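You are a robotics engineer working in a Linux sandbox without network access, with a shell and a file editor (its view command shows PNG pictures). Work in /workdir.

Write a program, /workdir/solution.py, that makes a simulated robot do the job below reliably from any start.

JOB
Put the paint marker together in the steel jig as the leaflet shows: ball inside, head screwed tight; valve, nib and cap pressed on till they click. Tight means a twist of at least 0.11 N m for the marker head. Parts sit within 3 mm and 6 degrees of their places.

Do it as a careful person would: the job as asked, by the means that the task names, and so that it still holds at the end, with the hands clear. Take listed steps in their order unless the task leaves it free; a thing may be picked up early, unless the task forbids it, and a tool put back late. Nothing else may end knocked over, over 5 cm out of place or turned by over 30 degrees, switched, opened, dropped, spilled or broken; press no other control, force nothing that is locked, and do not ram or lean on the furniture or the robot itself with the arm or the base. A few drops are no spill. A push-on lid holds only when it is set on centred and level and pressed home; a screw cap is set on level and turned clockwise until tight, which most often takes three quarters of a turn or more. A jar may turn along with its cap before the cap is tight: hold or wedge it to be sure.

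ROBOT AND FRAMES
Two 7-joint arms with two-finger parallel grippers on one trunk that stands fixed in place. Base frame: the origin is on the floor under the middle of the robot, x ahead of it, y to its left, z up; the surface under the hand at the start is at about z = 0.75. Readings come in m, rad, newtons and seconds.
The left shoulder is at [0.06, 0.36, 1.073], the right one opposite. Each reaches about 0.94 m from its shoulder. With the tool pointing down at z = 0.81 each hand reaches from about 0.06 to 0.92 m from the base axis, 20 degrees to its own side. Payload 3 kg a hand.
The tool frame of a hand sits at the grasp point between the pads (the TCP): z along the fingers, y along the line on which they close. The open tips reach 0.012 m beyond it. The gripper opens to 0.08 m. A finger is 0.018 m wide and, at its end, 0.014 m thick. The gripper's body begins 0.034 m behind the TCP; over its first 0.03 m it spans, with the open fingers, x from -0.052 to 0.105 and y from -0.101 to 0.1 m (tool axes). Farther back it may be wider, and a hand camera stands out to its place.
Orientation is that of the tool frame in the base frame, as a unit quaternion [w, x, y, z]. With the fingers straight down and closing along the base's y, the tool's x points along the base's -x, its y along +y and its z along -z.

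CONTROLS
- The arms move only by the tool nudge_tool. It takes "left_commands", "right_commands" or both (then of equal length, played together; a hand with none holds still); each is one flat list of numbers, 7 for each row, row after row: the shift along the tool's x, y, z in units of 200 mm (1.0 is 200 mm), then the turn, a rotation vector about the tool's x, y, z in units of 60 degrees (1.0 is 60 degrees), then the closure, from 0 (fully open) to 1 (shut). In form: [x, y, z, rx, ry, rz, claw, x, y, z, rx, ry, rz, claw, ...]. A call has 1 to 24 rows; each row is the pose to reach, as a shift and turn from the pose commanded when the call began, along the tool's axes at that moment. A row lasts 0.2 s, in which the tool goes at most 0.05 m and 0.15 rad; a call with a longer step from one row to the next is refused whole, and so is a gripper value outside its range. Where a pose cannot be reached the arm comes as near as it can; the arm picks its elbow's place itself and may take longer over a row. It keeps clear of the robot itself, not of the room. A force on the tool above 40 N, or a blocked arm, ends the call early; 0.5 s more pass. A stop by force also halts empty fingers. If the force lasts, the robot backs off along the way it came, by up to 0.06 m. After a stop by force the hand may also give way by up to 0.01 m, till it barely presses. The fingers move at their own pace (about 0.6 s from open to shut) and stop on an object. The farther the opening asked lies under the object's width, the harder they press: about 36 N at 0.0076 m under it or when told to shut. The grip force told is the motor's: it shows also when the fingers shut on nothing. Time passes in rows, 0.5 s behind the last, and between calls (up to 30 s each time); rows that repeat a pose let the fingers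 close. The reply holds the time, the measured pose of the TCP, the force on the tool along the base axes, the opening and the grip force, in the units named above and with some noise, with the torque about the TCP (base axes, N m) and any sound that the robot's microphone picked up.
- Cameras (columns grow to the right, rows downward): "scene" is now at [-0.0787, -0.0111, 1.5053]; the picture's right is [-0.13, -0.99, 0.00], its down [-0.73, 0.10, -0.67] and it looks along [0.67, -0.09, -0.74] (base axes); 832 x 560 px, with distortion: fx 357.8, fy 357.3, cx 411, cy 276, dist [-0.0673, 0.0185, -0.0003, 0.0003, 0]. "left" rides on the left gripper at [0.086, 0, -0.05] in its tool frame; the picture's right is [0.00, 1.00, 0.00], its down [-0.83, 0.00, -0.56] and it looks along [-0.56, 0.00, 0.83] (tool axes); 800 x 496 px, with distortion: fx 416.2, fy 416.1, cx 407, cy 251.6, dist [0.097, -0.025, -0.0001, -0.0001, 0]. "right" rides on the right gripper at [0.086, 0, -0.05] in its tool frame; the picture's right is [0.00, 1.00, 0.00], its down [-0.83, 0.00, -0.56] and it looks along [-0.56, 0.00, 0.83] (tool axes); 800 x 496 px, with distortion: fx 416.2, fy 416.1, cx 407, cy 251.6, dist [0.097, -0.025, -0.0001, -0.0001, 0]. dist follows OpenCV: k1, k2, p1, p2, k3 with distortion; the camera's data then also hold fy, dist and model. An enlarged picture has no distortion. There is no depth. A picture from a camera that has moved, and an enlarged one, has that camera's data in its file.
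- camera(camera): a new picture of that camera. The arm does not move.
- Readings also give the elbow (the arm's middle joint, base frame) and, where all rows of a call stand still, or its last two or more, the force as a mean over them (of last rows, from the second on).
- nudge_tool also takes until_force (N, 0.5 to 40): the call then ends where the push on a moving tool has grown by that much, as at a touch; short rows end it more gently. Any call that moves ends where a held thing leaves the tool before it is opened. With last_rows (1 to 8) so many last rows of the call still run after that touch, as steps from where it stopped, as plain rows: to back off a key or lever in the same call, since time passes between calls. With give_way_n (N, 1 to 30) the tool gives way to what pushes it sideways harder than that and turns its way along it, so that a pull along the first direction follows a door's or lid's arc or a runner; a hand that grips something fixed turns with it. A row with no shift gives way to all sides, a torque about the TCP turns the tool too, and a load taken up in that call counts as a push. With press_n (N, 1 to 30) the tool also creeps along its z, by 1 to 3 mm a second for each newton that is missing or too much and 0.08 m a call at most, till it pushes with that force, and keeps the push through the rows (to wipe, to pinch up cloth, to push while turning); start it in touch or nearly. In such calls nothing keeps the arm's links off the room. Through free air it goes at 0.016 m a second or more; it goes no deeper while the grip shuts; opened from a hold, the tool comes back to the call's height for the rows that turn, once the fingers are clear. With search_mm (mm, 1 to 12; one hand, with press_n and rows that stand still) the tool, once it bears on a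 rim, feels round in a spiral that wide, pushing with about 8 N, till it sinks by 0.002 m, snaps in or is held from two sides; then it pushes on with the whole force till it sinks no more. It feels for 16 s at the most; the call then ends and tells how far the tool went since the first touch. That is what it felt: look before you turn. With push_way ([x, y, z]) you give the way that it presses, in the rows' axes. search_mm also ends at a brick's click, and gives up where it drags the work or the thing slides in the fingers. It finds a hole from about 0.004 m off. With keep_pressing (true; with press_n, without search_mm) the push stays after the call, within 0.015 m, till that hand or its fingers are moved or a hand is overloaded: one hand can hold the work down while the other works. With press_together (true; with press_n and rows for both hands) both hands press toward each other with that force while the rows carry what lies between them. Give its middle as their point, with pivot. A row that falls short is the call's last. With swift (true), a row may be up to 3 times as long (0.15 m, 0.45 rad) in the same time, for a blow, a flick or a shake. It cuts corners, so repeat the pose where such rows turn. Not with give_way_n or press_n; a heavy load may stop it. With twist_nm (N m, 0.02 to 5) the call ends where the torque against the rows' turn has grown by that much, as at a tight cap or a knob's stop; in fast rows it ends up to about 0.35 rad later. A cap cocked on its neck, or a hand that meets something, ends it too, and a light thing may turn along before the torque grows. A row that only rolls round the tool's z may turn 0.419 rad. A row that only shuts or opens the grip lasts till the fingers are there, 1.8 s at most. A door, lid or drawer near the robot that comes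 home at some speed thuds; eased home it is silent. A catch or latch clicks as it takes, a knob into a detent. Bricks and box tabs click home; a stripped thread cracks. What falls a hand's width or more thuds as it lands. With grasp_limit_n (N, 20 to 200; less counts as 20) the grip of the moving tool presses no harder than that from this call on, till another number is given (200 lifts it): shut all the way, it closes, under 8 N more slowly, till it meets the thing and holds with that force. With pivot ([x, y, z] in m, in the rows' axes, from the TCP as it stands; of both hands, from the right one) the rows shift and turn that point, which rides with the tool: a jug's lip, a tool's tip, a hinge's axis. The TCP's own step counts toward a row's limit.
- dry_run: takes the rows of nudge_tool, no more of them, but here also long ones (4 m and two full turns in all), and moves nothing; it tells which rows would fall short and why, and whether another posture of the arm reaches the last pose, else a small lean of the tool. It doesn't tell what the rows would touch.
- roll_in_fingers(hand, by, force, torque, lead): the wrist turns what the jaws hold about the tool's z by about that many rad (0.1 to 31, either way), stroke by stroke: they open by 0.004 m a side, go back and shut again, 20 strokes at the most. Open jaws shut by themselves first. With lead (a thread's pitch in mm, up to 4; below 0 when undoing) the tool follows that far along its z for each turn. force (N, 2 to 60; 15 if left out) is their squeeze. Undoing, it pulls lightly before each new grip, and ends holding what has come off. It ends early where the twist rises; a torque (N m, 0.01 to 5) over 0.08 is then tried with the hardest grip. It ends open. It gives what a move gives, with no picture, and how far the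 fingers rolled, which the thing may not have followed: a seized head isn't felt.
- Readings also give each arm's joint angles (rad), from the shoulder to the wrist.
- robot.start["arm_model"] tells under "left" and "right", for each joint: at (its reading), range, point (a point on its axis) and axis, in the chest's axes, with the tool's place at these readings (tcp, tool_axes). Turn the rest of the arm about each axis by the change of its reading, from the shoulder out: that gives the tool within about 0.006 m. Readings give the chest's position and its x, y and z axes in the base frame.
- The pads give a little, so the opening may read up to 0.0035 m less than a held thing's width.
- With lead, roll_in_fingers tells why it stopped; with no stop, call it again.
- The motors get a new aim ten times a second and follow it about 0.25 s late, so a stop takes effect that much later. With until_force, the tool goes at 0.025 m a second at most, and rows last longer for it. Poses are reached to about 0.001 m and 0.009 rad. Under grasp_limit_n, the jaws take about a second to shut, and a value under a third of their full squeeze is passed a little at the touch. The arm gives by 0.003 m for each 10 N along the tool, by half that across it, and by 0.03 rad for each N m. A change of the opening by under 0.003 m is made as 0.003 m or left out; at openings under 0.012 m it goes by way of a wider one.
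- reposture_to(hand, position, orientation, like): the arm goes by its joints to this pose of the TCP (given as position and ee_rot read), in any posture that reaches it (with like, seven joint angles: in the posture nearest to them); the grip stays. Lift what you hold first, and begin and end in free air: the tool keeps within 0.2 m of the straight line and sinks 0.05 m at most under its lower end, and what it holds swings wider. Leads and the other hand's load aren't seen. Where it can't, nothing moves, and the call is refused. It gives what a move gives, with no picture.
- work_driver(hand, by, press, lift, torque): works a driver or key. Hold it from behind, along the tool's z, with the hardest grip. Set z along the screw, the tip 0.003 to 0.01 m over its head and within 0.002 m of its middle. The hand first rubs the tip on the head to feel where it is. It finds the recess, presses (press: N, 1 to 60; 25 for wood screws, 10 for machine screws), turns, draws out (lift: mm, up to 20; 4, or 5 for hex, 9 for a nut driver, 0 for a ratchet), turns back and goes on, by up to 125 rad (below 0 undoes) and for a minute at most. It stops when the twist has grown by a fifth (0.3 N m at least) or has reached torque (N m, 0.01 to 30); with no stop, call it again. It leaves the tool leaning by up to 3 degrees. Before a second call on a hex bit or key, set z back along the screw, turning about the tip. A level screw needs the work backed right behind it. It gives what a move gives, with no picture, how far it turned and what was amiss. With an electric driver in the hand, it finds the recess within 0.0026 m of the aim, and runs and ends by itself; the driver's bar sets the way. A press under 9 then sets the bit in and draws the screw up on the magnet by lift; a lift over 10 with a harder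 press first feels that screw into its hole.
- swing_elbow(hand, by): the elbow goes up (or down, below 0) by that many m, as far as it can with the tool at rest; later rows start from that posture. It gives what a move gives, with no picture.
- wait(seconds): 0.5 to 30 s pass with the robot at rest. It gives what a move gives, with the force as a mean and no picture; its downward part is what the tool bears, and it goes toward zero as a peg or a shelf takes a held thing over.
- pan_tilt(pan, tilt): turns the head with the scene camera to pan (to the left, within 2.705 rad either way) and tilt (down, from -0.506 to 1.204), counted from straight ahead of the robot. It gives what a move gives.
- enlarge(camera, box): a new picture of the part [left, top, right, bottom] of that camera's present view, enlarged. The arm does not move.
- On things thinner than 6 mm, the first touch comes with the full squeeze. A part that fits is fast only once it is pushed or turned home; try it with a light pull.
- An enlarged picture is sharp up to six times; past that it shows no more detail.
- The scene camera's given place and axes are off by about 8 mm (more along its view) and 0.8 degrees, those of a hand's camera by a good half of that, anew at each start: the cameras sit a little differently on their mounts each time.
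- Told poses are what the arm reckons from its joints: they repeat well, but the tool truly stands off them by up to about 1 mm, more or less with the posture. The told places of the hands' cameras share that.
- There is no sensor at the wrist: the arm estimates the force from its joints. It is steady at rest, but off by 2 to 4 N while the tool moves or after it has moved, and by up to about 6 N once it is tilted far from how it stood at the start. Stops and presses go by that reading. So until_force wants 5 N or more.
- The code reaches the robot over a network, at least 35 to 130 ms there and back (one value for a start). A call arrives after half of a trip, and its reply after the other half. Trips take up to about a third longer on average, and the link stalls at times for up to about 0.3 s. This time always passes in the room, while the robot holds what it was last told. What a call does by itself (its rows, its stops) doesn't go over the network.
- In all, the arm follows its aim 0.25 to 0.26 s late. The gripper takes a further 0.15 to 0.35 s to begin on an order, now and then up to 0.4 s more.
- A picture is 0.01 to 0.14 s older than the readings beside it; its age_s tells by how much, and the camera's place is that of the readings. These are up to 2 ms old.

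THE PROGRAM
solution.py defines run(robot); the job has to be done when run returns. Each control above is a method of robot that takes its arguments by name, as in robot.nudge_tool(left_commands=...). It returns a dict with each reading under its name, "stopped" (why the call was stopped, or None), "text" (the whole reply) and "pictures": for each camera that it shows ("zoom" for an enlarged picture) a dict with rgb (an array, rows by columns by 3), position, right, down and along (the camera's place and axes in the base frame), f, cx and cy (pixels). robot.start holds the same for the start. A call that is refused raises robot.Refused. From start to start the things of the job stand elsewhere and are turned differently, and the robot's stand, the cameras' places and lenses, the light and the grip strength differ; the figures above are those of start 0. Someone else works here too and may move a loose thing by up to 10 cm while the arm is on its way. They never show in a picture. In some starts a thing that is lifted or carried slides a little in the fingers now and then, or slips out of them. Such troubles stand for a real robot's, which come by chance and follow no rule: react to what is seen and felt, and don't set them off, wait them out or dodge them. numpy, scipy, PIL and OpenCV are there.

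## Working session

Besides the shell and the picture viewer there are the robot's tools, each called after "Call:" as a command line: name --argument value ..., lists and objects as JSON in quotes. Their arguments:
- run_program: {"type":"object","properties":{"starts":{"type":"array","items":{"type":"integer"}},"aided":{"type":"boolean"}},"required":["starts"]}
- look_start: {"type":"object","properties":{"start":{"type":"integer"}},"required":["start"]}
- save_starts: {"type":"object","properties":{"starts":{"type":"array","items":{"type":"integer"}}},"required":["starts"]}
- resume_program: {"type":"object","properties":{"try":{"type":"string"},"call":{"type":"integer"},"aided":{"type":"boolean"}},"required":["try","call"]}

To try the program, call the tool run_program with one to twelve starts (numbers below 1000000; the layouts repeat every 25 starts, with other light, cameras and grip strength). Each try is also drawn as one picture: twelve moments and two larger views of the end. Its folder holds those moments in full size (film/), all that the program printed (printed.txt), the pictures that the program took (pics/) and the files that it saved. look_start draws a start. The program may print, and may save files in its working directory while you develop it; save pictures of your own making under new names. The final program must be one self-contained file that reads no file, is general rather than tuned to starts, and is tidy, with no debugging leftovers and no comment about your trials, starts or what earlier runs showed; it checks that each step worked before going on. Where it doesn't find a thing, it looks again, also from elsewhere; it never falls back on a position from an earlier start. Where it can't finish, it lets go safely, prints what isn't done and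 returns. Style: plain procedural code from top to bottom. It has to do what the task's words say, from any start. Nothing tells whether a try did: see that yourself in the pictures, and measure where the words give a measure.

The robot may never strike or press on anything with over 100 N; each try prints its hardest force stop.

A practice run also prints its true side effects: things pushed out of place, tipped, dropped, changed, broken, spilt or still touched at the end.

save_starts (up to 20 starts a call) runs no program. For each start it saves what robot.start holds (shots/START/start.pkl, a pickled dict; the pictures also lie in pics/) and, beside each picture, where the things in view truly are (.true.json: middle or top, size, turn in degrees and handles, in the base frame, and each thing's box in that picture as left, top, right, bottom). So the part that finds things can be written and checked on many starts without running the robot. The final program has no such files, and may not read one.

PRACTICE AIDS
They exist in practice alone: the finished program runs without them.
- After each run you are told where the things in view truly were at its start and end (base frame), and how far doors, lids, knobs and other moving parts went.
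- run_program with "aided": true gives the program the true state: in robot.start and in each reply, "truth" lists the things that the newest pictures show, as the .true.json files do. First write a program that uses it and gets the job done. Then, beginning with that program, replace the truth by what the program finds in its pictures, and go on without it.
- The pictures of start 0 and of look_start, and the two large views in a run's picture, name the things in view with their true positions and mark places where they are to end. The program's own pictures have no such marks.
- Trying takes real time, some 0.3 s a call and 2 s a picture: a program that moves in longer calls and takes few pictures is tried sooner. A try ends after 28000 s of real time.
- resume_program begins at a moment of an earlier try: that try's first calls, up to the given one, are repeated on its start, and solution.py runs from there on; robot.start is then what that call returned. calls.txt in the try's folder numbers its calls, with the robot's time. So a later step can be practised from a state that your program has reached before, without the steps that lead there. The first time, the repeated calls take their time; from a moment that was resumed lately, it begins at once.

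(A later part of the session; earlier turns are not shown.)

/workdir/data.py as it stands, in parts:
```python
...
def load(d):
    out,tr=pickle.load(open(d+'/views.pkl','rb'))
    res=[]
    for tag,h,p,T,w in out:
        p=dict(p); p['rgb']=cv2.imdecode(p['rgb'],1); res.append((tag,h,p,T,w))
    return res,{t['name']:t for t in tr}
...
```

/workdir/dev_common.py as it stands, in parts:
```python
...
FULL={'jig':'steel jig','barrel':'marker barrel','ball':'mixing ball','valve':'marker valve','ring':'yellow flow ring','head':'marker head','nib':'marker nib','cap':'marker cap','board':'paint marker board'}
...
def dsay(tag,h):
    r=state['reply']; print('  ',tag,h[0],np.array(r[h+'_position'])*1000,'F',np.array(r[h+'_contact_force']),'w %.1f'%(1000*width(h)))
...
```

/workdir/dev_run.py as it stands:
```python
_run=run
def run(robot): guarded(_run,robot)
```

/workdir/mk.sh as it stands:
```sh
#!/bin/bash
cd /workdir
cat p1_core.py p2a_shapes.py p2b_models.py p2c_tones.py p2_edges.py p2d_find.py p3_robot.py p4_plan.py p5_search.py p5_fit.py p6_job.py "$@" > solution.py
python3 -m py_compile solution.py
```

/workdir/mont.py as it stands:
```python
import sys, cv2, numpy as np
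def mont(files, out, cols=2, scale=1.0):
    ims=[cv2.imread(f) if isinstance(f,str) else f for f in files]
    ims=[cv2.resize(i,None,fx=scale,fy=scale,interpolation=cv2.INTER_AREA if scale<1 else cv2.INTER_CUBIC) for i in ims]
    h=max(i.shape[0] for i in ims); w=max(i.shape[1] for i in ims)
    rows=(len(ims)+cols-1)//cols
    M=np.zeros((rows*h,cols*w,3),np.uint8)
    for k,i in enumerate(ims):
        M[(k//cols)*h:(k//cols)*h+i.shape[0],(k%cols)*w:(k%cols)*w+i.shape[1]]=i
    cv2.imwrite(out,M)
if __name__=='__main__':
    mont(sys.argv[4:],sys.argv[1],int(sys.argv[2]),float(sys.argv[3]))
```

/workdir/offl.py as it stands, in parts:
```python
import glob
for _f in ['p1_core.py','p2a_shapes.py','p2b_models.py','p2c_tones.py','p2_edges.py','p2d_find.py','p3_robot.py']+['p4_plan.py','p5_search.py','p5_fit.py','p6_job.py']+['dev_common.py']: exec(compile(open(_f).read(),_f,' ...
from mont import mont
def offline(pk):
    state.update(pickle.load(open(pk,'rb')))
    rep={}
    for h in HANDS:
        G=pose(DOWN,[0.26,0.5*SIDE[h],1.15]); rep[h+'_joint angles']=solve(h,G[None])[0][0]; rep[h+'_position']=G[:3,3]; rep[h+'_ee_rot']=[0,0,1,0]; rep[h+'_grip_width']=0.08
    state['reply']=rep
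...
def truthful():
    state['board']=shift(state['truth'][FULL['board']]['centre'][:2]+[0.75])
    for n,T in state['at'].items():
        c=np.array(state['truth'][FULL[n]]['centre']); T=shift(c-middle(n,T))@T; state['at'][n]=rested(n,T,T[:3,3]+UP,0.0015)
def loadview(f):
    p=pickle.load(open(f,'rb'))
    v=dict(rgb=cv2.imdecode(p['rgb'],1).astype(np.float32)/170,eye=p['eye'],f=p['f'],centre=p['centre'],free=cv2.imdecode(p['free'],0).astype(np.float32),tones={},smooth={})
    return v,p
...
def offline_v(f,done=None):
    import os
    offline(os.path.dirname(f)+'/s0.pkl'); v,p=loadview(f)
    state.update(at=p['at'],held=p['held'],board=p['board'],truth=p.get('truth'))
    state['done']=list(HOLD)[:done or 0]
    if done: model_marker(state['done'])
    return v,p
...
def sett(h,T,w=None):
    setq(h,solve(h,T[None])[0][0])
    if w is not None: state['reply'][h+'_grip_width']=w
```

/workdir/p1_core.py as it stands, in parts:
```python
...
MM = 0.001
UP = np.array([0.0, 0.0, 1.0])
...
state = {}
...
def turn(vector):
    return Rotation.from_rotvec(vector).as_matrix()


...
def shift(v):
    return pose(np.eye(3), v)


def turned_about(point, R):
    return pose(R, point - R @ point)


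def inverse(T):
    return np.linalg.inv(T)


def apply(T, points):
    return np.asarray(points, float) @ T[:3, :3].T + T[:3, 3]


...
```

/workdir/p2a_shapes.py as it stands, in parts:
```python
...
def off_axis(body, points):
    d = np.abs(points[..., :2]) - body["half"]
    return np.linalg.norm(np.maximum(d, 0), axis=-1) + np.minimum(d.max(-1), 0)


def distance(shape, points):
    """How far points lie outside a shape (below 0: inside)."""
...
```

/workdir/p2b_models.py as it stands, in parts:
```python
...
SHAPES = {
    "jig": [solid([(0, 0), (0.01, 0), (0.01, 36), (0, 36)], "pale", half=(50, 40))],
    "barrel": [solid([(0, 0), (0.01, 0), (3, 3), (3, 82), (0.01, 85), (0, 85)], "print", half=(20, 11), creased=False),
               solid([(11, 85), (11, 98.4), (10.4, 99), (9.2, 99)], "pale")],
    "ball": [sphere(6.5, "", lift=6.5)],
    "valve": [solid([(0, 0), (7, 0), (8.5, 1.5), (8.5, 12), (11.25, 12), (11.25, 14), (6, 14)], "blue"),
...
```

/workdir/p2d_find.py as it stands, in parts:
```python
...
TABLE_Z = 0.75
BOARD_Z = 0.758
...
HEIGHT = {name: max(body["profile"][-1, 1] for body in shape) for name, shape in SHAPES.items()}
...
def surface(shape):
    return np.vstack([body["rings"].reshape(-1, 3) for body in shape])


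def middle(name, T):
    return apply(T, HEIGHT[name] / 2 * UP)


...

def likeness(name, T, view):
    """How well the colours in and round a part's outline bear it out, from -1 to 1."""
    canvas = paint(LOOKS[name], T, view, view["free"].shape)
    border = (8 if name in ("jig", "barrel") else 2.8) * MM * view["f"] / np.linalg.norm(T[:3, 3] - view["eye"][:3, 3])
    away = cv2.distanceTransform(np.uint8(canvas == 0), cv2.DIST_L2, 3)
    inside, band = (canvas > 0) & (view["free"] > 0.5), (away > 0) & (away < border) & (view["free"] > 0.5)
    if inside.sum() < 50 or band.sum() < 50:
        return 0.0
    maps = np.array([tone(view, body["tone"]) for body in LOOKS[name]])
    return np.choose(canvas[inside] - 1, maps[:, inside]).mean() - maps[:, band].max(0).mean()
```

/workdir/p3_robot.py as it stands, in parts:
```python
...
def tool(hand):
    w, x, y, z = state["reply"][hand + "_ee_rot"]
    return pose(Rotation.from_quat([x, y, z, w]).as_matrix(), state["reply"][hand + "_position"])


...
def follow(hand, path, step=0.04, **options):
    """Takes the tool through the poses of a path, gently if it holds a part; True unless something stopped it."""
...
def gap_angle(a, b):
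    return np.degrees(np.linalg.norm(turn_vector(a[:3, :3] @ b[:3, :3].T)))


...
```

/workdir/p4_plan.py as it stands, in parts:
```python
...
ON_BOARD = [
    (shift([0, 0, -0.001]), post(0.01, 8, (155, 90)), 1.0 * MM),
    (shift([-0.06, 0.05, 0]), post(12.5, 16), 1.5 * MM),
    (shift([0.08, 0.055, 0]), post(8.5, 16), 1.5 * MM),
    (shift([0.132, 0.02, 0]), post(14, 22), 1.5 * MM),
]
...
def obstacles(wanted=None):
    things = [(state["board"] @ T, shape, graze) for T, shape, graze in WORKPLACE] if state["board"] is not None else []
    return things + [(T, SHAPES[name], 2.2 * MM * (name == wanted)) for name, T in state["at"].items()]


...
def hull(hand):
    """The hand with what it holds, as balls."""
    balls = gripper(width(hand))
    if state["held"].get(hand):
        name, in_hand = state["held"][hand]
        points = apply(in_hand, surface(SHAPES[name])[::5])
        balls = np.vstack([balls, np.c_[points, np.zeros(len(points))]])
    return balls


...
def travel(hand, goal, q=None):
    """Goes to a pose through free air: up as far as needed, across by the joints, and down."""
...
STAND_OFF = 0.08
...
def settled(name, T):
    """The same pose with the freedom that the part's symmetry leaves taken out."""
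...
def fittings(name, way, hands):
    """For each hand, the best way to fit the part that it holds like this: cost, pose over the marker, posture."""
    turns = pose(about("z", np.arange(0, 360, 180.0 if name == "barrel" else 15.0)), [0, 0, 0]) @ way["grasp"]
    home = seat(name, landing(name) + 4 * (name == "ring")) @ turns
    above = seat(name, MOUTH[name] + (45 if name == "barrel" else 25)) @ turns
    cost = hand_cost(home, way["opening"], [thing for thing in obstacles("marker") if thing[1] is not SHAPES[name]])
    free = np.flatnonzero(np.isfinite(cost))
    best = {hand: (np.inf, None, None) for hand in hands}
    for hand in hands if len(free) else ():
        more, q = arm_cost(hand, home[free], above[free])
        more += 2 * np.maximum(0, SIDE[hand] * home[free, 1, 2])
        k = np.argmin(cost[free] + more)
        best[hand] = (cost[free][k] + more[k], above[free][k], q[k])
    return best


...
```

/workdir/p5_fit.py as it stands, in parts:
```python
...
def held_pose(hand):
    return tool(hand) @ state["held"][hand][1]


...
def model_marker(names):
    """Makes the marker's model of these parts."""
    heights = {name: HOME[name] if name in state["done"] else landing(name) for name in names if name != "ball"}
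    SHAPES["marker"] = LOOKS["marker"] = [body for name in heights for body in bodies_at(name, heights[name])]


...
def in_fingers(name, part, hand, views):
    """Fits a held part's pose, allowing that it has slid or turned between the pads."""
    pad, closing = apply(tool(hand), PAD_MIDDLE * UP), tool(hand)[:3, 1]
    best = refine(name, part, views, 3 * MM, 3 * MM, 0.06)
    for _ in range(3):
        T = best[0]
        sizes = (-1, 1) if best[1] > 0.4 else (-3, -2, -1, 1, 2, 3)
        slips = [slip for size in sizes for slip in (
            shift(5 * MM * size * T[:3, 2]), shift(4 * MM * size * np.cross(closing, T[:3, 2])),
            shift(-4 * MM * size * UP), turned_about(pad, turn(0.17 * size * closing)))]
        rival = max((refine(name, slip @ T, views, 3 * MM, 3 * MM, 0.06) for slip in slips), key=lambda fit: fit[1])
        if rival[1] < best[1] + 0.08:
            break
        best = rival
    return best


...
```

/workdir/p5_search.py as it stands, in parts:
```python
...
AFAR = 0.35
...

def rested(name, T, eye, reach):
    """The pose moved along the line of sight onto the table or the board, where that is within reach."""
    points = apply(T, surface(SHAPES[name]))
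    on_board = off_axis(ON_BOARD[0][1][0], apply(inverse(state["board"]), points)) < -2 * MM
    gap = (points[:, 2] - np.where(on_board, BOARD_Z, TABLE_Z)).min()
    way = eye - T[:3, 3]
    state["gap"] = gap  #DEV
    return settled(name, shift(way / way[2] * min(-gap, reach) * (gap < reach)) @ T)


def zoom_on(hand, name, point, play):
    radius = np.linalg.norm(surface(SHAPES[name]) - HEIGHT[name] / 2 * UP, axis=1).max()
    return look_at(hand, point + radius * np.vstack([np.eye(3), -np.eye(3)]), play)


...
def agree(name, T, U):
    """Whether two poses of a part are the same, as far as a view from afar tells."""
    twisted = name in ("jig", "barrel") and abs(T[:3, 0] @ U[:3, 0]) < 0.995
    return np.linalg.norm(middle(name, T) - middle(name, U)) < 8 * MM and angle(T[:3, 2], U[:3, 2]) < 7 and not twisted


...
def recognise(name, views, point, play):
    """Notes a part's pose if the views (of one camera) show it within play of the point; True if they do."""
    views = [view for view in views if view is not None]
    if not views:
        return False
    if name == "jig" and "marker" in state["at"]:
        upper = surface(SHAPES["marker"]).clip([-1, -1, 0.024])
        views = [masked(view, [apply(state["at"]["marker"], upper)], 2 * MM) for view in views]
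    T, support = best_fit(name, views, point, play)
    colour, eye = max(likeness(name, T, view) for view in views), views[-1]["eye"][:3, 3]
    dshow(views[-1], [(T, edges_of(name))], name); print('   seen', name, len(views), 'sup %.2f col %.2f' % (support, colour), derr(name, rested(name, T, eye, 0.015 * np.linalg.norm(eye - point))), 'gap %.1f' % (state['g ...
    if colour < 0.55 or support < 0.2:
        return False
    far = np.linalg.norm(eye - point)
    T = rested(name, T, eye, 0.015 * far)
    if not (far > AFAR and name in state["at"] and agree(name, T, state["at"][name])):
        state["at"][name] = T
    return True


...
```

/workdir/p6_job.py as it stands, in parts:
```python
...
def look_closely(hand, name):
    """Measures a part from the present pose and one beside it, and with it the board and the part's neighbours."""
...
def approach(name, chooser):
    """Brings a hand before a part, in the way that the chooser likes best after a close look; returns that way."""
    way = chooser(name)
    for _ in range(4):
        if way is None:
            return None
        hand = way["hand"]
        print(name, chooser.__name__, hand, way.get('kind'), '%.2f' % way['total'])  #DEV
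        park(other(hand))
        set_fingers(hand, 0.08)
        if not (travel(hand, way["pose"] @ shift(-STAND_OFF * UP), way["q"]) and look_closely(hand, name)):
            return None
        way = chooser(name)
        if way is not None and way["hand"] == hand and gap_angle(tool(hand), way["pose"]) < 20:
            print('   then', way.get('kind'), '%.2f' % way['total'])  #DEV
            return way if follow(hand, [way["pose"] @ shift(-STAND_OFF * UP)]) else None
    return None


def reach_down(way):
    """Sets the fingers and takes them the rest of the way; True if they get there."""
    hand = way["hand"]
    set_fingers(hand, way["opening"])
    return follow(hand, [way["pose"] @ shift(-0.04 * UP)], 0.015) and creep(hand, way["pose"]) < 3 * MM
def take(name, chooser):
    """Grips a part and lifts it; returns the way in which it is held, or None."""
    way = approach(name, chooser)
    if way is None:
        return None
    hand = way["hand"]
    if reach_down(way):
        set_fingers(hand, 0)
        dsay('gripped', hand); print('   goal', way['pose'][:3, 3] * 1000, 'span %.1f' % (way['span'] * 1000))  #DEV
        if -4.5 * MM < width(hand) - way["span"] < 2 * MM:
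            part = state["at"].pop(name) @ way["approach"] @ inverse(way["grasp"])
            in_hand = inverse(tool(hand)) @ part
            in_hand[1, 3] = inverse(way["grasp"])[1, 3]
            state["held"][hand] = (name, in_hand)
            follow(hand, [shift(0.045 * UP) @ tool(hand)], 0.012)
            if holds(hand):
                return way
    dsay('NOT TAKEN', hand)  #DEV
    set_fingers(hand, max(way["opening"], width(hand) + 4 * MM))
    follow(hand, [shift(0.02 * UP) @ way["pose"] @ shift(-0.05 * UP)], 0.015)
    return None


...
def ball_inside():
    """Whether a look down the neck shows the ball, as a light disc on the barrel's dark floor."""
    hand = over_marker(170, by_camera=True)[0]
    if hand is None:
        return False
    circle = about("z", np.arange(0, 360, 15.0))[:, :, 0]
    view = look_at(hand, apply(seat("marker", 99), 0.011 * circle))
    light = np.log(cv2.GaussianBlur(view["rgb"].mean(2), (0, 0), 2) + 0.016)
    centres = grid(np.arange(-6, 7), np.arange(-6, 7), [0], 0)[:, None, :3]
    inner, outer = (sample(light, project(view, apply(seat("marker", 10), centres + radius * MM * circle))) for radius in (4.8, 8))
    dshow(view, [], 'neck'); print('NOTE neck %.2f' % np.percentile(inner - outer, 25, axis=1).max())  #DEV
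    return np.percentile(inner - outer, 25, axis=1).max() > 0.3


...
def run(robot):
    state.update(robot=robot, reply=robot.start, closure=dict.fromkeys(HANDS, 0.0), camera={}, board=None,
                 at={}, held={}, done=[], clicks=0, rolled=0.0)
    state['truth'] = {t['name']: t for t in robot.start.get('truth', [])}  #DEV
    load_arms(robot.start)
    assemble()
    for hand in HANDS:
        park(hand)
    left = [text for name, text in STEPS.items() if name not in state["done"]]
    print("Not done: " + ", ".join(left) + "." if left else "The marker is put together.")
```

```bash
cd /workdir && python3 - <<'EOF'
def sub(f,a,b):
    s=open(f).read(); assert s.count(a)==1,(f,a,s.count(a)); open(f,'w').write(s.replace(a,b))
s=open('p6_job.py').read().replace('inner - outer, 25,','inner - outer, 35,'); open('p6_job.py','w').write(s)
sub('p2d_find.py','''def likeness(name, T, view):
    """How well the colours in and round a part's outline bear it out, from -1 to 1."""''','''def likeness(name, T, view, surroundings=True):
    """How well the colours in a part's outline, and those round it, bear it out, from -1 to 1."""''')
sub('p2d_find.py','maps[:, inside]).mean() - maps[:, band].max(0).mean()','maps[:, inside]).mean() - surroundings * maps[:, band].max(0).mean()')
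sub('p5_search.py','''    if colour < 0.55 or support < 0.2:
        return False
    far = np.linalg.norm(eye - point)
    T = rested(name, T, eye, 0.015 * far)
    if not (far > AFAR and name in state["at"] and agree(name, T, state["at"][name])):
        state["at"][name] = T
    return True
''','''    expected = name in state["at"] and agree(name, T, state["at"][name])
    in_glare = expected and support > 0.27 and likeness(name, T, views[-1], surroundings=False) > 0.45
    if not (colour > 0.55 and support > 0.2 or in_glare):
        return False
    T = rested(name, T, eye)
    if np.linalg.norm(eye - point) < AFAR or not (name in state["at"] and agree(name, T, state["at"][name])):
        state["at"][name] = T
    return True
''')
sub('p5_search.py','rested(name, T, eye, 0.015 * np.linalg.norm(eye - point))','rested(name, T, eye)')
sub('p5_search.py','''def rested(name, T, eye, reach):
    """The pose moved along the line of sight onto the table or the board, where that is within reach."""
    points = apply(T, surface(SHAPES[name]))
    on_board = off_axis(ON_BOARD[0][1][0], apply(inverse(state["board"]), points)) < -2 * MM
    gap = (points[:, 2] - np.where(on_board, BOARD_Z, TABLE_Z)).min()
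    way = eye - T[:3, 3]
    state["gap"] = gap  #DEV
    return settled(name, shift(way / way[2] * min(-gap, reach) * (gap < reach)) @ T)
''','''def rested(name, T, eye):
    """The pose moved along the line of sight onto the table or the board, unless something else may bear the part."""
    points, way = apply(T, surface(SHAPES[name])), eye - T[:3, 3]
    on_board = off_axis(ON_BOARD[0][1][0], apply(inverse(state["board"]), points)) < -2 * MM
    gap = (points[:, 2] - np.where(on_board, BOARD_Z, TABLE_Z)).min()
    under = points - 3 * MM * UP
    borne = name != "jig" and any(distance(shape, apply(inverse(U), under)).min() < 0
                                  for U, shape, _ in obstacles()[1:] if shape is not SHAPES[name])
    state["gap"] = gap  #DEV
    rise = np.clip(-gap, 0 if borne else -0.02, 0.015 * np.linalg.norm(way))
    return settled(name, shift(way / way[2] * rise) @ T)
''')
# in-hand slides
sub('p5_fit.py','''            shift(-4 * MM * size * UP), turned_about(pad, turn(0.17 * size * closing)))]
''','''            shift(-4 * MM * size * UP), turned_about(pad, turn(0.17 * size * closing)))]
        slips += [shift(-slide * MM * T[:3, 2]) for slide in range(18, 43, 4) if name == "barrel"]
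''')
sub('p4_plan.py','''    """The hand with what it holds, as balls."""''','''    """The hand as balls, with what it holds, both as it is and as far down as it may slide."""''')
sub('p4_plan.py','''        points = apply(in_hand, surface(SHAPES[name])[::5])
''','''        points = apply(in_hand, surface(SHAPES[name])[::7])
        points = np.vstack([points, points - HEIGHT[name] / 3 * tool(hand)[2, :3]])
''')
# failure memory
sub('p4_plan.py','''    free = np.flatnonzero(np.isfinite(cost))
    found = []
''','''    for failed in state["failed"]:
        alike = np.einsum("nij,ij->n", poses[:, :3, :3], failed[:3, :3]) > 1 + 2 * np.cos(np.radians(25))
        cost += 0.7 * (alike & (np.linalg.norm(poses[:, :3, 3] - failed[:3, 3], axis=1) < 0.02))
    free = np.flatnonzero(np.isfinite(cost))
    found = []
''')
sub('p6_job.py','''    way = chooser(name)
    for _ in range(4):
        if way is None:
            return None
''','''    way = chooser(name)
    for look in range(4):
        if way is None:
            return None
''')
sub('p6_job.py','''        if not (travel(hand, way["pose"] @ shift(-STAND_OFF * UP), way["q"]) and look_closely(hand, name)):
            return None
        way = chooser(name)
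        if way is not None and way["hand"] == hand and gap_angle(tool(hand), way["pose"]) < 20:
            print('   then', way.get('kind'), '%.2f' % way['total'])  #DEV
            return way if follow(hand, [way["pose"] @ shift(-STAND_OFF * UP)]) else None
    return None
''','''        if not (travel(hand, way["pose"] @ shift(-STAND_OFF * UP), way["q"]) and look_closely(hand, name)):
            state["failed"].append(way["pose"])
            return None
        way = chooser(name)
        if way is not None and way["hand"] == hand:
            before = way["pose"] @ shift(-STAND_OFF * UP)
            print('   then', way.get('kind'), '%.2f' % way['total'])  #DEV
            if gap_angle(tool(hand), before) < 20:
                return way if follow(hand, [before]) else None
            if look > 1:
                return way if travel(hand, before, way["q"]) else None
    return None
''')
sub('p6_job.py','''    dsay('NOT TAKEN', hand)  #DEV
''','''    dsay('NOT TAKEN', hand)  #DEV
    state["failed"].append(way["pose"])
''')
sub('p6_job.py','at={}, held={}, done=[], clicks=0','at={}, held={}, failed=[], done=[], clicks=0')
s=open('offl.py').read().replace("state.update(pickle.load(open(pk,'rb')))","state['failed']=[]; state.update(pickle.load(open(pk,'rb')))").replace("rested(n,T,T[:3,3]+UP,0.0015)","rested(n,T,T[:3,3]+0.1*UP)"); open('offl.py','w').write(s)
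EOF
cat > t37.py <<'EOF'
exec(open('offl.py').read())
import time
v1,p=offline_v('runs/029_start217/v027_barrel_held.pkl'); v2,_=loadview('runs/029_start217/v028_barrel_held.pkl')
sett('right',p['tools']['right'],p['widths']['right']); print(p['widths'])
t=time.time(); T,s=in_fingers('barrel',held_pose('right'),'right',[v1,v2]); print(s,(T[:3,3]-held_pose('right')[:3,3])*1000,time.time()-t)
# rested on all stored sightings
import re
E={}
for d in sorted(glob.glob('runs/029_start*')):
    for f in sorted(glob.glob(d+'/v[0-9]*.pkl')):
        n=f.split('/')[-1].split('_',1)[1][:-4]
        if n not in FULL or n=='board': continue
        p=pickle.load(open(f,'rb')); state.update(at=p['at'],board=p['board']); 
        if 'marker' in p['at']: model_marker(['barrel'])
        t=p['truth'].get(FULL[n]); T=p['poses'][0]
        if not t: continue
        e0=(middle(n,T)-t['centre'])*1000; e=(middle(n,rested(n,T,p['eye'][:3,3]))-t['centre'])*1000
        close=np.linalg.norm(p['eye'][:3,3]-T[:3,3])<AFAR
        if abs(e[2])>(1.5 if close else 3): E.setdefault((d[-3:],n,close),[]).append((e0.round(1),e.round(1)))
for k,v in E.items(): print(k,len(v),*v[0])
EOF
python3 t37.py
```

```text
{'left': 0.0799, 'right': 0.0233}
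0.4499528626643094 [  0.25   2.07 -31.29] 3.618640184402466
('200', 'barrel', np.False_) 1 [ 2.8 -8.3 -2.8] [ 0.1 -4.8  3.2]
('212', 'valve', np.True_) 1 [-1.5  0.7 -1.8] [-1.4  0.6 -1.8]
('215', 'ball', np.False_) 14 [-0.3  0.6 -9.8] [-0.8  0.6 -7.5]
```

```bash
cd /workdir && python3 - <<'EOF'
s=open('p5_search.py').read()
a=s.index('def rested'); b=s.index('def zoom_on')
s=s[:a]+'''def rested(name, T, eye):
    """The pose moved along the line of sight till the table, the board or some other thing bears the part."""
    points, way = apply(T, surface(SHAPES[name])), eye - T[:3, 3]
    on_board = off_axis(ON_BOARD[0][1][0], apply(inverse(state["board"]), points)) < -2 * MM
    gap = (points[:, 2] - np.where(on_board, BOARD_Z, TABLE_Z)).min()
    state["gap"] = gap  #DEV
    moves = np.linspace(0, min(-gap, 0.015 * np.linalg.norm(way)) * way / way[2], 12)
    props = [(U, shape) for U, shape, _ in obstacles()[1:] if shape is not SHAPES[name] and name != "jig" and gap > 0]
    for move in moves:
        if any(distance(shape, apply(inverse(U), points + move - 2 * MM * UP)).min() < 0 for U, shape in props):
            break
    return settled(name, shift(move) @ T)


'''+s[b:]
open('p5_search.py','w').write(s)
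EOF
python3 t37.py && ./mk.sh dev_common.py dev_run.py
```

```text
{'left': 0.0799, 'right': 0.0233}
0.4499528626643094 [  0.25   2.07 -31.29] 4.06241512298584
('200', 'barrel', np.False_) 1 [ 2.8 -8.3 -2.8] [ 0.1 -4.8  3.2]
('212', 'valve', np.True_) 1 [-1.5  0.7 -1.8] [-1.4  0.6 -1.8]
('215', 'ball', np.False_) 14 [-0.3  0.6 -9.8] [-0.8  0.6 -7.5]
```

Call:
run_program --starts '[214,215,213,217,212,224,236,240,243,232,244,228]' --aided true

```text
start 214: the program ran to its end; ended at 908 s after 560 calls; force stops 0; side effects: none; picture: runs/030_start214/film.png
truly, at the start (base frame, m): steel jig middle [0.68, 0.01, 0.776], turned -180.0 degrees; marker barrel middle [0.777, 0.047, 0.807], turned -172.0 degrees; mixing ball middle [0.707, 0.104, 0.764], turned 29.0 degrees; yellow flow ring middle [0.633, 0.135, 0.762], turned -37.0 degrees; marker valve middle [0.809, 0.113, 0.771], turned -67.0 degrees; marker head middle [0.583, 0.014, 0.774], turned -129.0 degrees; marker nib middle [0.739, 0.161, 0.758], turned 105.0 degrees; marker cap middle [0.552, 0.104, 0.772], turned 155.0 degrees; purple tape roll middle [0.518, -0.211, 0.772], turned 0.0 degrees; paint marker leaflet middle [0.7, -0.348, 0.883], turned -180.0 degrees; paint marker board middle [0.68, 0.05, 0.761], turned -180.0 degrees
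truly, at the end (base frame, m): steel jig middle [0.68, 0.009, 0.776], turned 180.0 degrees; marker barrel middle [0.68, 0.01, 0.819], turned -179.0 degrees; mixing ball middle [0.683, 0.009, 0.78], turned 54.0 degrees; yellow flow ring middle [0.68, 0.01, 0.876], turned -136.0 degrees; marker valve middle [0.68, 0.01, 0.87], turned -81.0 degrees; marker head middle [0.68, 0.01, 0.879], turned -74.0 degrees; marker nib middle [0.68, 0.01, 0.905], turned 6.0 degrees; marker cap middle [0.68, 0.01, 0.909], turned 53.0 degrees

start 215: the program ran to its end; ended at 847 s after 552 calls; force stops 0; side effects: none; picture: runs/030_start215/film.png
truly, at the start (base frame, m): steel jig middle [0.608, 0.026, 0.776], turned 22.0 degrees; marker barrel middle [0.741, 0.02, 0.807], turned -135.0 degrees; mixing ball middle [0.565, 0.139, 0.772], turned 170.0 degrees; yellow flow ring middle [0.764, 0.144, 0.762], turned 7.0 degrees; marker valve middle [0.519, 0.045, 0.771], turned -88.0 degrees; marker head middle [0.498, 0.176, 0.774], turned 83.0 degrees; marker nib middle [0.692, 0.117, 0.765], turned 87.0 degrees; marker cap middle [0.462, 0.117, 0.77], turned 180.0 degrees; paint marker leaflet middle [0.65, -0.298, 0.883], turned -180.0 degrees; purple tape roll middle [0.468, -0.161, 0.772], turned 0.0 degrees; paint marker board middle [0.63, 0.1, 0.761], turned 180.0 degrees
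truly, at the end (base frame, m): steel jig middle [0.608, 0.025, 0.776], turned 22.0 degrees; marker barrel middle [0.609, 0.025, 0.819], turned -157.0 degrees; yellow flow ring middle [0.609, 0.025, 0.876], turned 161.0 degrees; marker head middle [0.609, 0.025, 0.879], turned 38.0 degrees; marker nib middle [0.609, 0.025, 0.905], turned 27.0 degrees; marker cap middle [0.609, 0.025, 0.909], turned 8.0 degrees

start 213: the program ran to its end; ended at 955 s after 594 calls; force stops 0; side effects: none; picture: runs/030_start213/film.png
truly, at the start (base frame, m): steel jig middle [0.637, -0.009, 0.776], turned -168.0 degrees; marker barrel middle [0.618, 0.126, 0.807], turned -72.0 degrees; mixing ball middle [0.546, -0.025, 0.764], turned 175.0 degrees; yellow flow ring middle [0.505, 0.052, 0.762], turned -52.0 degrees; marker valve middle [0.777, 0.088, 0.772], turned -14.0 degrees; marker head middle [0.783, 0.036, 0.774], turned -45.0 degrees; marker nib middle [0.682, 0.082, 0.765], turned -103.0 degrees; marker cap middle [0.499, 0.107, 0.772], turned 33.0 degrees; paint marker leaflet middle [0.651, -0.351, 0.883], turned 179.0 degrees; purple tape roll middle [0.468, -0.211, 0.772], turned 0.0 degrees; paint marker board middle [0.63, 0.05, 0.761], turned 180.0 degrees
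truly, at the end (base frame, m): steel jig middle [0.638, -0.009, 0.776], turned -170.0 degrees; marker barrel middle [0.638, -0.008, 0.819], turned -170.0 degrees; mixing ball middle [0.639, -0.005, 0.78], turned 115.0 degrees; yellow flow ring middle [0.638, -0.008, 0.876], turned 156.0 degrees; marker valve middle [0.638, -0.008, 0.87], turned -81.0 degrees; marker head middle [0.638, -0.008, 0.879], turned 117.0 degrees; marker nib middle [0.638, -0.008, 0.905], turned 34.0 degrees; marker cap middle [0.638, -0.008, 0.909], turned 32.0 degrees

start 217: the program ran to its end; ended at 971 s after 625 calls; force stops 0; side effects: none; picture: runs/030_start217/film.png
truly, at the start (base frame, m): steel jig middle [0.702, -0.186, 0.776], turned -174.0 degrees; marker barrel middle [0.794, -0.171, 0.807], turned 10.0 degrees; mixing ball middle [0.684, -0.099, 0.764], turned -46.0 degrees; yellow flow ring middle [0.793, -0.021, 0.762], turned 4.0 degrees; marker valve middle [0.516, -0.156, 0.763], turned -24.0 degrees; marker head middle [0.657, 0.054, 0.766], turned -136.0 degrees; marker nib middle [0.6, -0.14, 0.765], turned 37.0 degrees; marker cap middle [0.474, -0.062, 0.765], turned -171.0 degrees; purple tape roll middle [0.518, -0.361, 0.772], turned 0.0 degrees; paint marker leaflet middle [0.7, -0.498, 0.883], turned -180.0 degrees; paint marker board middle [0.68, -0.1, 0.761], turned -180.0 degrees
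truly, at the end (base frame, m): steel jig middle [0.702, -0.186, 0.776], turned -174.0 degrees; marker barrel middle [0.702, -0.186, 0.819], turned 6.0 degrees; mixing ball middle [0.703, -0.188, 0.78], turned 69.0 degrees; yellow flow ring middle [0.701, -0.186, 0.876], turned 45.0 degrees; marker head middle [0.702, -0.186, 0.879], turned -100.0 degrees; marker cap middle [0.702, -0.186, 0.909], turned 141.0 degrees

start 212: the program ran to its end; ended at 842 s after 548 calls; force stops 0; side effects: none; picture: runs/030_start212/film.png
truly, at the start (base frame, m): steel jig middle [0.624, -0.184, 0.776], turned -113.0 degrees; marker barrel middle [0.73, -0.13, 0.807], turned 149.0 degrees; mixing ball middle [0.646, -0.095, 0.764], turned -116.0 degrees; yellow flow ring middle [0.491, -0.08, 0.762], turned -49.0 degrees; marker valve middle [0.762, -0.08, 0.773], turned -180.0 degrees; marker head middle [0.641, -0.021, 0.774], turned 25.0 degrees; marker nib middle [0.525, -0.165, 0.765], turned 157.0 degrees; marker cap middle [0.355, -0.045, 0.765], turned -157.0 degrees; purple tape roll middle [0.468, -0.361, 0.772], turned 0.0 degrees; paint marker leaflet middle [0.65, -0.498, 0.883], turned -180.0 degrees; paint marker board middle [0.63, -0.1, 0.761], turned -180.0 degrees
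truly, at the end (base frame, m): steel jig middle [0.624, -0.184, 0.776], turned -114.0 degrees; marker barrel middle [0.624, -0.184, 0.819], turned 68.0 degrees; mixing ball middle [0.627, -0.183, 0.78], turned -66.0 degrees; marker valve middle [0.624, -0.184, 0.87], turned 37.0 degrees; marker head middle [0.624, -0.184, 0.879], turned -6.0 degrees; marker cap middle [0.624, -0.184, 0.909], turned -113.0 degrees

start 224: the program ran to its end; ended at 1055 s after 657 calls; force stops 0; side effects: none; picture: runs/030_start224/film.png
truly, at the start (base frame, m): steel jig middle [0.66, -0.202, 0.774], turned 93.0 degrees; marker barrel middle [0.789, -0.134, 0.807], turned -121.0 degrees; mixing ball middle [0.705, -0.073, 0.764], turned 144.0 degrees; yellow flow ring middle [0.58, -0.076, 0.762], turned 84.0 degrees; marker valve middle [0.794, -0.05, 0.771], turned 50.0 degrees; marker head middle [0.574, -0.133, 0.774], turned -144.0 degrees; marker nib middle [0.83, -0.203, 0.762], turned -146.0 degrees; marker cap middle [0.658, -0.013, 0.772], turned 25.0 degrees; purple tape roll middle [0.518, -0.361, 0.772], turned 0.0 degrees; paint marker leaflet middle [0.7, -0.498, 0.883], turned -180.0 degrees; paint marker board middle [0.68, -0.1, 0.761], turned -180.0 degrees
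truly, at the end (base frame, m): steel jig middle [0.662, -0.204, 0.774], turned 91.0 degrees; marker barrel middle [0.661, -0.21, 0.817], turned 91.0 degrees; mixing ball middle [0.658, -0.208, 0.778], turned 54.0 degrees; yellow flow ring middle [0.661, -0.218, 0.873], turned -171.0 degrees; marker valve middle [0.661, -0.216, 0.867], turned 20.0 degrees; marker head middle [0.661, -0.217, 0.877], turned -33.0 degrees; marker cap middle [0.661, -0.221, 0.906], turned -177.0 degrees

start 236: the program ran to its end; ended at 1305 s after 788 calls; force stops 0; side effects: none; picture: runs/030_start236/film.png
truly, at the start (base frame, m): steel jig middle [0.691, -0.149, 0.775], turned -125.0 degrees; marker barrel middle [0.805, -0.116, 0.807], turned 171.0 degrees; mixing ball middle [0.592, -0.057, 0.764], turned 157.0 degrees; yellow flow ring middle [0.776, -0.03, 0.762], turned 3.0 degrees; marker valve middle [0.871, -0.017, 0.76], turned 27.0 degrees; marker head middle [0.592, 0.027, 0.774], turned -76.0 degrees; marker nib middle [0.532, 0.02, 0.765], turned -15.0 degrees; marker cap middle [0.668, -0.01, 0.772], turned -29.0 degrees; purple tape roll middle [0.518, -0.311, 0.772], turned 0.0 degrees; paint marker leaflet middle [0.7, -0.448, 0.883], turned -180.0 degrees; paint marker board middle [0.68, -0.05, 0.761], turned 180.0 degrees
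truly, at the end (base frame, m): steel jig middle [0.691, -0.15, 0.775], turned -125.0 degrees; marker barrel middle [0.691, -0.155, 0.818], turned 55.0 degrees; mixing ball middle [0.692, -0.155, 0.779], turned -179.0 degrees; yellow flow ring middle [0.691, -0.162, 0.874], turned 61.0 degrees; marker valve middle [0.691, -0.16, 0.868], turned 117.0 degrees; marker head middle [0.691, -0.161, 0.878], turned 89.0 degrees; marker nib middle [0.691, -0.164, 0.903], turned 109.0 degrees; marker cap middle [0.691, -0.165, 0.907], turned 92.0 degrees

start 240: the program ran to its end; ended at 967 s after 637 calls; force stops 0; side effects: none; picture: runs/030_start240/film.png
truly, at the start (base frame, m): steel jig middle [0.608, 0.026, 0.776], turned 22.0 degrees; marker barrel middle [0.741, 0.02, 0.807], turned -135.0 degrees; mixing ball middle [0.565, 0.139, 0.772], turned 170.0 degrees; yellow flow ring middle [0.764, 0.144, 0.762], turned 7.0 degrees; marker valve middle [0.519, 0.045, 0.771], turned -88.0 degrees; marker head middle [0.498, 0.176, 0.774], turned 83.0 degrees; marker nib middle [0.692, 0.117, 0.765], turned 87.0 degrees; marker cap middle [0.462, 0.117, 0.77], turned 180.0 degrees; paint marker leaflet middle [0.65, -0.298, 0.883], turned -180.0 degrees; paint marker board middle [0.63, 0.1, 0.761], turned 180.0 degrees; purple tape roll middle [0.468, -0.161, 0.772], turned 0.0 degrees
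truly, at the end (base frame, m): steel jig middle [0.609, 0.026, 0.776], turned 22.0 degrees; marker barrel middle [0.609, 0.026, 0.819], turned 23.0 degrees; mixing ball middle [0.606, 0.028, 0.78], turned 54.0 degrees; yellow flow ring middle [0.609, 0.027, 0.876], turned 82.0 degrees; marker valve middle [0.609, 0.026, 0.87], turned 26.0 degrees; marker head middle [0.609, 0.026, 0.879], turned -22.0 degrees; marker nib middle [0.609, 0.026, 0.905], turned 27.0 degrees; marker cap middle [0.609, 0.026, 0.909], turned 128.0 degrees

start 243: the program ran to its end; ended at 1050 s after 651 calls; force stops 0; side effects: none; picture: runs/030_start243/film.png
truly, at the start (base frame, m): steel jig middle [0.761, -0.035, 0.776], turned 97.0 degrees; marker barrel middle [0.485, -0.031, 0.807], turned -32.0 degrees; mixing ball middle [0.479, 0.07, 0.765], turned -55.0 degrees; yellow flow ring middle [0.663, 0.146, 0.759], turned 20.0 degrees; marker valve middle [0.816, 0.077, 0.761], turned -30.0 degrees; marker head middle [0.614, 0.099, 0.774], turned 162.0 degrees; marker nib middle [0.734, 0.047, 0.765], turned 49.0 degrees; marker cap middle [0.532, 0.104, 0.773], turned 4.0 degrees; paint marker leaflet middle [0.65, -0.348, 0.883], turned -180.0 degrees; purple tape roll middle [0.468, -0.211, 0.772], turned 0.0 degrees; paint marker board middle [0.63, 0.05, 0.761], turned 180.0 degrees
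truly, at the end (base frame, m): steel jig middle [0.761, -0.035, 0.776], turned 97.0 degrees; marker barrel middle [0.761, -0.035, 0.819], turned 98.0 degrees; yellow flow ring middle [0.761, -0.035, 0.875], turned -89.0 degrees; marker valve middle [0.761, -0.035, 0.87], turned -64.0 degrees; marker head middle [0.761, -0.035, 0.879], turned 142.0 degrees; marker nib middle [0.761, -0.035, 0.904], turned 168.0 degrees; marker cap middle [0.761, -0.035, 0.909], turned 142.0 degrees

start 232: the program ran to its end; ended at 1063 s after 650 calls; force stops 0; side effects: none; picture: runs/030_start232/film.png
truly, at the start (base frame, m): steel jig middle [0.616, 0.005, 0.775], turned -177.0 degrees; marker barrel middle [0.751, -0.054, 0.764], turned -28.0 degrees; mixing ball middle [0.759, 0.189, 0.764], turned 157.0 degrees; yellow flow ring middle [0.596, 0.091, 0.762], turned 25.0 degrees; marker valve middle [0.858, 0.163, 0.761], turned 89.0 degrees; marker head middle [0.428, 0.045, 0.766], turned -2.0 degrees; marker nib middle [0.659, 0.203, 0.757], turned 101.0 degrees; marker cap middle [0.711, 0.143, 0.773], turned 77.0 degrees; purple tape roll middle [0.518, -0.161, 0.772], turned 0.0 degrees; paint marker leaflet middle [0.7, -0.298, 0.883], turned -180.0 degrees; paint marker board middle [0.68, 0.1, 0.761], turned 180.0 degrees
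truly, at the end (base frame, m): steel jig middle [0.617, 0.002, 0.774], turned 180.0 degrees; marker barrel middle [0.617, -0.007, 0.818], turned 180.0 degrees; mixing ball middle [0.618, -0.001, 0.779], turned -174.0 degrees; yellow flow ring middle [0.617, -0.021, 0.872], turned -92.0 degrees; marker valve middle [0.617, -0.019, 0.867], turned 34.0 degrees; marker head middle [0.617, -0.021, 0.876], turned 9.0 degrees; marker nib middle [0.617, -0.026, 0.901], turned 59.0 degrees; marker cap middle [0.617, -0.027, 0.904], turned 32.0 degrees

start 244: the program ran to its end; ended at 1141 s after 696 calls; force stops 0; side effects: none; picture: runs/030_start244/film.png
truly, at the start (base frame, m): steel jig middle [0.68, -0.04, 0.776], turned -180.0 degrees; marker barrel middle [0.795, -0.144, 0.773], turned -74.0 degrees; mixing ball middle [0.613, 0.098, 0.756], turned -17.0 degrees; yellow flow ring middle [0.514, 0.063, 0.76], turned -91.0 degrees; marker valve middle [0.771, -0.001, 0.771], turned -72.0 degrees; marker head middle [0.584, -0.063, 0.774], turned -128.0 degrees; marker nib middle [0.692, 0.119, 0.757], turned -106.0 degrees; marker cap middle [0.662, 0.038, 0.773], turned 101.0 degrees; purple tape roll middle [0.518, -0.261, 0.772], turned 0.0 degrees; paint marker leaflet middle [0.7, -0.398, 0.883], turned -180.0 degrees; paint marker board middle [0.68, 0.0, 0.761], turned -180.0 degrees
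truly, at the end (base frame, m): steel jig middle [0.68, -0.04, 0.776], turned 180.0 degrees; marker barrel middle [0.68, -0.041, 0.819], turned -1.0 degrees; mixing ball middle [0.681, -0.038, 0.78], turned -125.0 degrees; marker valve middle [0.68, -0.041, 0.87], turned -13.0 degrees; marker head middle [0.68, -0.041, 0.879], turned 150.0 degrees; marker nib middle [0.68, -0.041, 0.905], turned 157.0 degrees; marker cap middle [0.68, -0.041, 0.909], turned 123.0 degrees

start 228: the program ran to its end; ended at 1069 s after 675 calls; force stops 0; side effects: none; picture: runs/030_start228/film.png
truly, at the start (base frame, m): steel jig middle [0.693, 0.03, 0.776], turned 10.0 degrees; marker barrel middle [0.773, -0.055, 0.764], turned -9.0 degrees; mixing ball middle [0.727, 0.1, 0.764], turned 95.0 degrees; yellow flow ring middle [0.683, 0.104, 0.762], turned 155.0 degrees; marker valve middle [0.763, 0.172, 0.771], turned -8.0 degrees; marker head middle [0.588, 0.058, 0.774], turned 61.0 degrees; marker nib middle [0.628, 0.186, 0.765], turned 58.0 degrees; marker cap middle [0.807, 0.091, 0.772], turned 95.0 degrees; purple tape roll middle [0.518, -0.161, 0.772], turned 0.0 degrees; paint marker leaflet middle [0.7, -0.298, 0.883], turned -180.0 degrees; paint marker board middle [0.68, 0.1, 0.761], turned -180.0 degrees
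truly, at the end (base frame, m): steel jig middle [0.693, 0.03, 0.776], turned 10.0 degrees; marker barrel middle [0.693, 0.03, 0.819], turned 10.0 degrees; mixing ball middle [0.691, 0.028, 0.78], turned -170.0 degrees; yellow flow ring middle [0.693, 0.03, 0.876], turned -160.0 degrees; marker valve middle [0.693, 0.03, 0.87], turned 122.0 degrees; marker head middle [0.693, 0.03, 0.879], turned -124.0 degrees; marker nib middle [0.693, 0.03, 0.905], turned 88.0 degrees; marker cap middle [0.693, 0.03, 0.909], turned 17.0 degrees
```

```bash
cd /workdir; python3 dg.py 030
```

```text
start212 L12: J[-1.07,0.13,0.63] ok@41 |barrelR ok@116 |ballL NOTE neck 1.32 ok@174 |valveR <snap> ok@248 |ringR ok@310 |headR ok@394 |nibR <snap> ok@466 |capL <snap> ok@541 The marker is put together.
start213 L13: J[-0.13,-0.03,0.35] ok@44 SHUT IN head |head~L down |barrelR ok@164 |ballL NOTE neck 1.18 ok@220 |valveL <snap> ok@289 |ringL ok@351 |headL ok@423 |nib~L down |nibL <snap> ok@516 |capL <snap> ok@586 The marker is put together.
start214 L14: J[1.14,-0.99,0.4,] ok@38 |barrelL ok@101 |ballL <thud> NOTE neck 0.97 ok@152 |valveL <snap> ok@213 |ringL ok@270 |head~L down |headR ok@389 |nib~L down |nibL <snap> ok@483 |capL <snap> ok@552 The marker is put together.
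start215 L15: !ball1(-0,1,-8 0/1) J[-0.61,-0.14,0.07] ok@37 SHUT IN head |head~R down |barrelL lost:barrel(0.38,0.30) unwatched ok@156 |ballR NOTE neck 1.48 ok@216 |valveL <snap> ok@276 |ringL ok@333 |headL ok@416 |nibL <snap> shows26/0.59 ok@475 |capL <snap> ok@545 The marker is put together.
start217 L17: J[-1.55,0.72,0.18] ok@43 |barrelR ok@118 |ballR <thud> NOTE neck 1.24 ok@174 |valveR <snap> ok@248 |ringR ok@314 |headR ok@405 |nibR <snap> ok@478 |capR held0.15 down |capR <snap> ok@618 The marker is put together.
start224 L24: J[-0.11,-0.19,0.22] ok@50 SHUT IN cap |cap~L down |barrelR ok@162 |ballR <thud> NOTE neck 1.16 ok@214 |valveR <snap> ok@287 |ringR NOT TAKEN r [580.1 -75.8 771.8] F [ 0.7  0.7 -0.5] w 0.0 |ringR ok@390 |headR ok@474 |nibR <snap> shows38/0.67 ok@545 |capL <thud> The cap slipped out of the fingers. |capL <snap> ok@650 The marker is put together.
start228 L3: J[0.58,-0.39,0.71] ok@39 SHUT IN nib |nib~L down |barrel~R down |barrelR ok@202 |ballL NOTE neck 1.28 ok@257 |valveL <snap> ok@323 |ringL |ringL ok@392 |headR ok@476 |nibL <thud> The nib slipped out of the fingers. |nibL <snap> ok@565 |cap~L down |capL <snap> ok@668 The marker is put together.
start232 L7: J[-0.44,-0.16,-0.11] ok@38 |barrel~R down |barrelR held0.25 held0.26 ok@160 |ballL <thud> NOTE neck 1.02 ok@216 |valve~L down |valveL <snap> ok@322 |ringR ok@392 |headR ok@478 |nib~L down |nibL <snap> ok@571 |capL <snap> shows40/0.38 ok@646 The marker is put together.
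start236 L11: J[-0.92,-0.38,0.12] ok@42 SHUT IN valve |barrel~R down SHUT IN valve |valve~R down SHUT IN head |head~L down |barrelR ok@274 |ballR base0.19 <thud> NOTE neck 0.36 ok@329 |valve~R down |valveL <snap> ok@441 |ringR NOT TAKEN r [773.4 -29.  773.4] F [-1.4 -0.4  2.1] w 0.0 |ringL ok@538 |headL ok@618 |nibL <snap> ok@684 |capL JAM <snap> ok@782 The marker is put together.
start240 L15: !ball1(3,-1,-8 0/1) J[0.33,0.56,0.43] ok@38 SHUT IN head |head~R down |barrelL unwatched ok@153 |ballL NOTE neck 1.24 ok@205 |valveR <snap> ok@275 |ringL ok@334 !head1(1,-3,2 99/90) |headR ok@418 |nibL STOP[ in row 4 (left hand): the held thing left the tool; the commanded pos] The nib slipped out of the fingers. NOT TAKEN l [704.6 117.  815.4] F [-0.4 -0.1 -1.1] w 80.0 |nibL <snap> ok@512 |capL <thud> The cap slipped out of the fingers. |capL |capR <snap> ok@628 The marker is put together.
start243 L18: J[-0.44,-0.18,0.49] ok@43 SHUT IN nib |nib~L down |barrelR ok@161 |ballR <thud> NOTE neck 1.31 ok@217 |valve~L down |valveL NOT TAKEN l [442.1 203.  767.3] F [-0.5 -0.4 -0.9] w 0.0 |valveL <snap> ok@357 |ringL ok@421 |headL ok@501 |nibL lost:nib(0.49,0.53) <snap> ok@572 |capL <snap> ok@643 The marker is put together.
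start244 L19: J[-0.13,-0.22,0.23] ok@43 |barrel~R down |barrelR ok@168 |ballR <thud> NOTE neck 1.19 ok@227 |valveL <snap> ok@297 |ringR |ringR ok@391 |head~R down |headL ok@521 |nibR <snap> ok@586 |cap~L down |capL <snap> ok@689 The marker is put together.
```

```bash
cd /workdir && for s in 224 236 243; do echo == $s; grep -B6 -A7 "NOT TAKEN" runs/030_start$s/printed.txt | grep -E "seen (ring|valve) |gripped|goal|then" | cut -c1-170; done; sed -n '/^cap choose/,$p' runs/030_start236/printed.txt | grep -v "^$" | cut -c1-150 | head -32; python3 mont.py tmp/m.png 2 0.7 runs/030_start236/*neck.jpg runs/030_start232/*neck.jpg runs/030_start232/*cap_on.jpg
```

```text
== 224
   seen ring 2 sup 0.94 col 0.85 [580.   -75.86 762.09] ax [-0.  0.  1.] err [-0.    0.14  0.09] tilt 0/0 gap -0.7
   then (1, 0, 0, 0) 0.88
   gripped r [580.1 -75.8 771.8] F [ 0.7  0.7 -0.5] w 0.0
   goal [579.96 -75.86 771.54] span 21.0
   seen ring 1 sup 0.00 col 0.00 [566.75 -87.34 762.05] ax [0. 0. 1.] err [-83.25  32.66   0.05] tilt 0/0 gap -3.0
   seen ring 1 sup 0.94 col 0.82 [ 650.63 -120.72  762.24] ax [-0.01  0.01  1.  ] err [ 0.63 -0.72  0.24] tilt 1/0 gap -2.4
== 236
   seen ring 2 sup 0.95 col 0.93 [774.62 -29.56 762.13] ax [-0.01  0.01  1.  ] err [-1.38  0.44  0.13] tilt 0/0 gap -2.1
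   then (1, -15, 0, 0) 1.08
   gripped r [773.4 -29.  773.4] F [-1.4 -0.4  2.1] w 0.0
   goal [773.62 -29.24 773.48] span 21.0
   seen ring 1 sup 0.00 col 0.00 [759.23 -20.44 767.  ] ax [0.53 0.   0.85] err [36.23 52.56  5.  ] tilt 31/0 gap -3.0
   seen ring 1 sup 0.93 col 0.83 [722.05 -74.2  762.23] ax [-0.01  0.01  1.  ] err [-0.95 -1.2   0.23] tilt 0/0 gap -4.6
== 243
   seen valve 2 sup 0.64 col 0.91 [427.89 211.65 761.2 ] ax [ 0.85 -0.48  0.22] err [-0.11 -1.35  0.2 ] tilt 77/76 gap -1.6
   then (14.8, -40, 0, 0) 1.45
   gripped l [442.1 203.  767.3] F [-0.5 -0.4 -0.9] w 0.0
   goal [442.02 203.69 767.31] span 12.0
   seen valve 1 sup 0.00 col 0.00 [415.2  199.49 763.  ] ax [0. 0. 1.] err [-79.8   18.49   2.  ] tilt 0/76 gap 5.0
   seen ring 1 sup 0.86 col 0.93 [664.13 144.63 759.25] ax [-0.01  0.56  0.83] err [ 1.13 -1.37  0.25] tilt 34/34 gap -1.2
   seen valve 1 sup 0.33 col 0.85 [495.24 179.42 761.23] ax [0.94 0.27 0.2 ] err [ 0.24 -1.58  0.23] tilt 78/76 gap 5.1
cap choose left (16, -75, -2.5, 0) 3.35
   board moved [-0.14 -1.09]
   seen cap 2 sup 0.67 col 0.96 [667.7  -10.42 772.35] ax [ 0.99 -0.12  0.  ] err [-0.3  -0.42 -0.65] tilt 89/90 gap -0.8
   then (16, -75, -2.5, 0) 2.53
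   gripped l [673.6 -11.2 778.7] F [ 0.2 -0.6  0.4] w 27.8
   goal [674.13 -11.2  778.48] span 28.7
      carried [-0.13  0.03  0.22  0.02 -0.17 -0.05  0.07] 0.4
      carried [-0.13  0.04  0.2   0.01 -0.16 -0.07  0.05] 0.5
   watched True
      base right 0.47 [ 0.52  0.49 -1.36]
      held 1 0.60 [ 3.1   2.26 -0.5 ] 0.4 relerr [ 2.58  1.87 -0.58]
      base left 0.52 [-0.2  -0.74 -0.07]
      base right 0.44 [ 0.64  0.72 -1.16]
      held 2 0.45 [-0.71 -1.   -0.25] 0.4 relerr [ 2.7   0.99 -0.54]
         -0.4 0.1 155.8  F 0 0 0.0
         -0.5 -0.2 154.0  F -0 -0 -0.1
         -0.0 0.1 152.0  F -1 0 0.1
         -0.0 0.0 150.6  F -0 0 0.3
         -0.3 0.0 148.6  F -1 0 0.4
         1.2 -0.2 146.2  F -1 1 0.2
         -0.6 -0.1 144.2  F -1 1 0.2
         0.2 0.2 142.1  F -1 1 -0.4
         -0.1 0.1 140.3  F -1 1 -0.2
         -0.1 -0.2 138.2  F -1 1 0.4
         -0.3 -0.5 136.3  F -2 0 0.5
         0.2 0.3 134.0  F -2 0 -0.1
         0.2 0.0 132.3  F -1 0 -0.2
         -0.0 -0.2 131.2  F -1 0 2.1
         -0.0 -0.5 131.1  F -1 1 5.5
         0.2 -0.7 131.0  F -1 1 9.0
   JAM
      base left 0.53 [ 0.09 -0.15  0.31]
```

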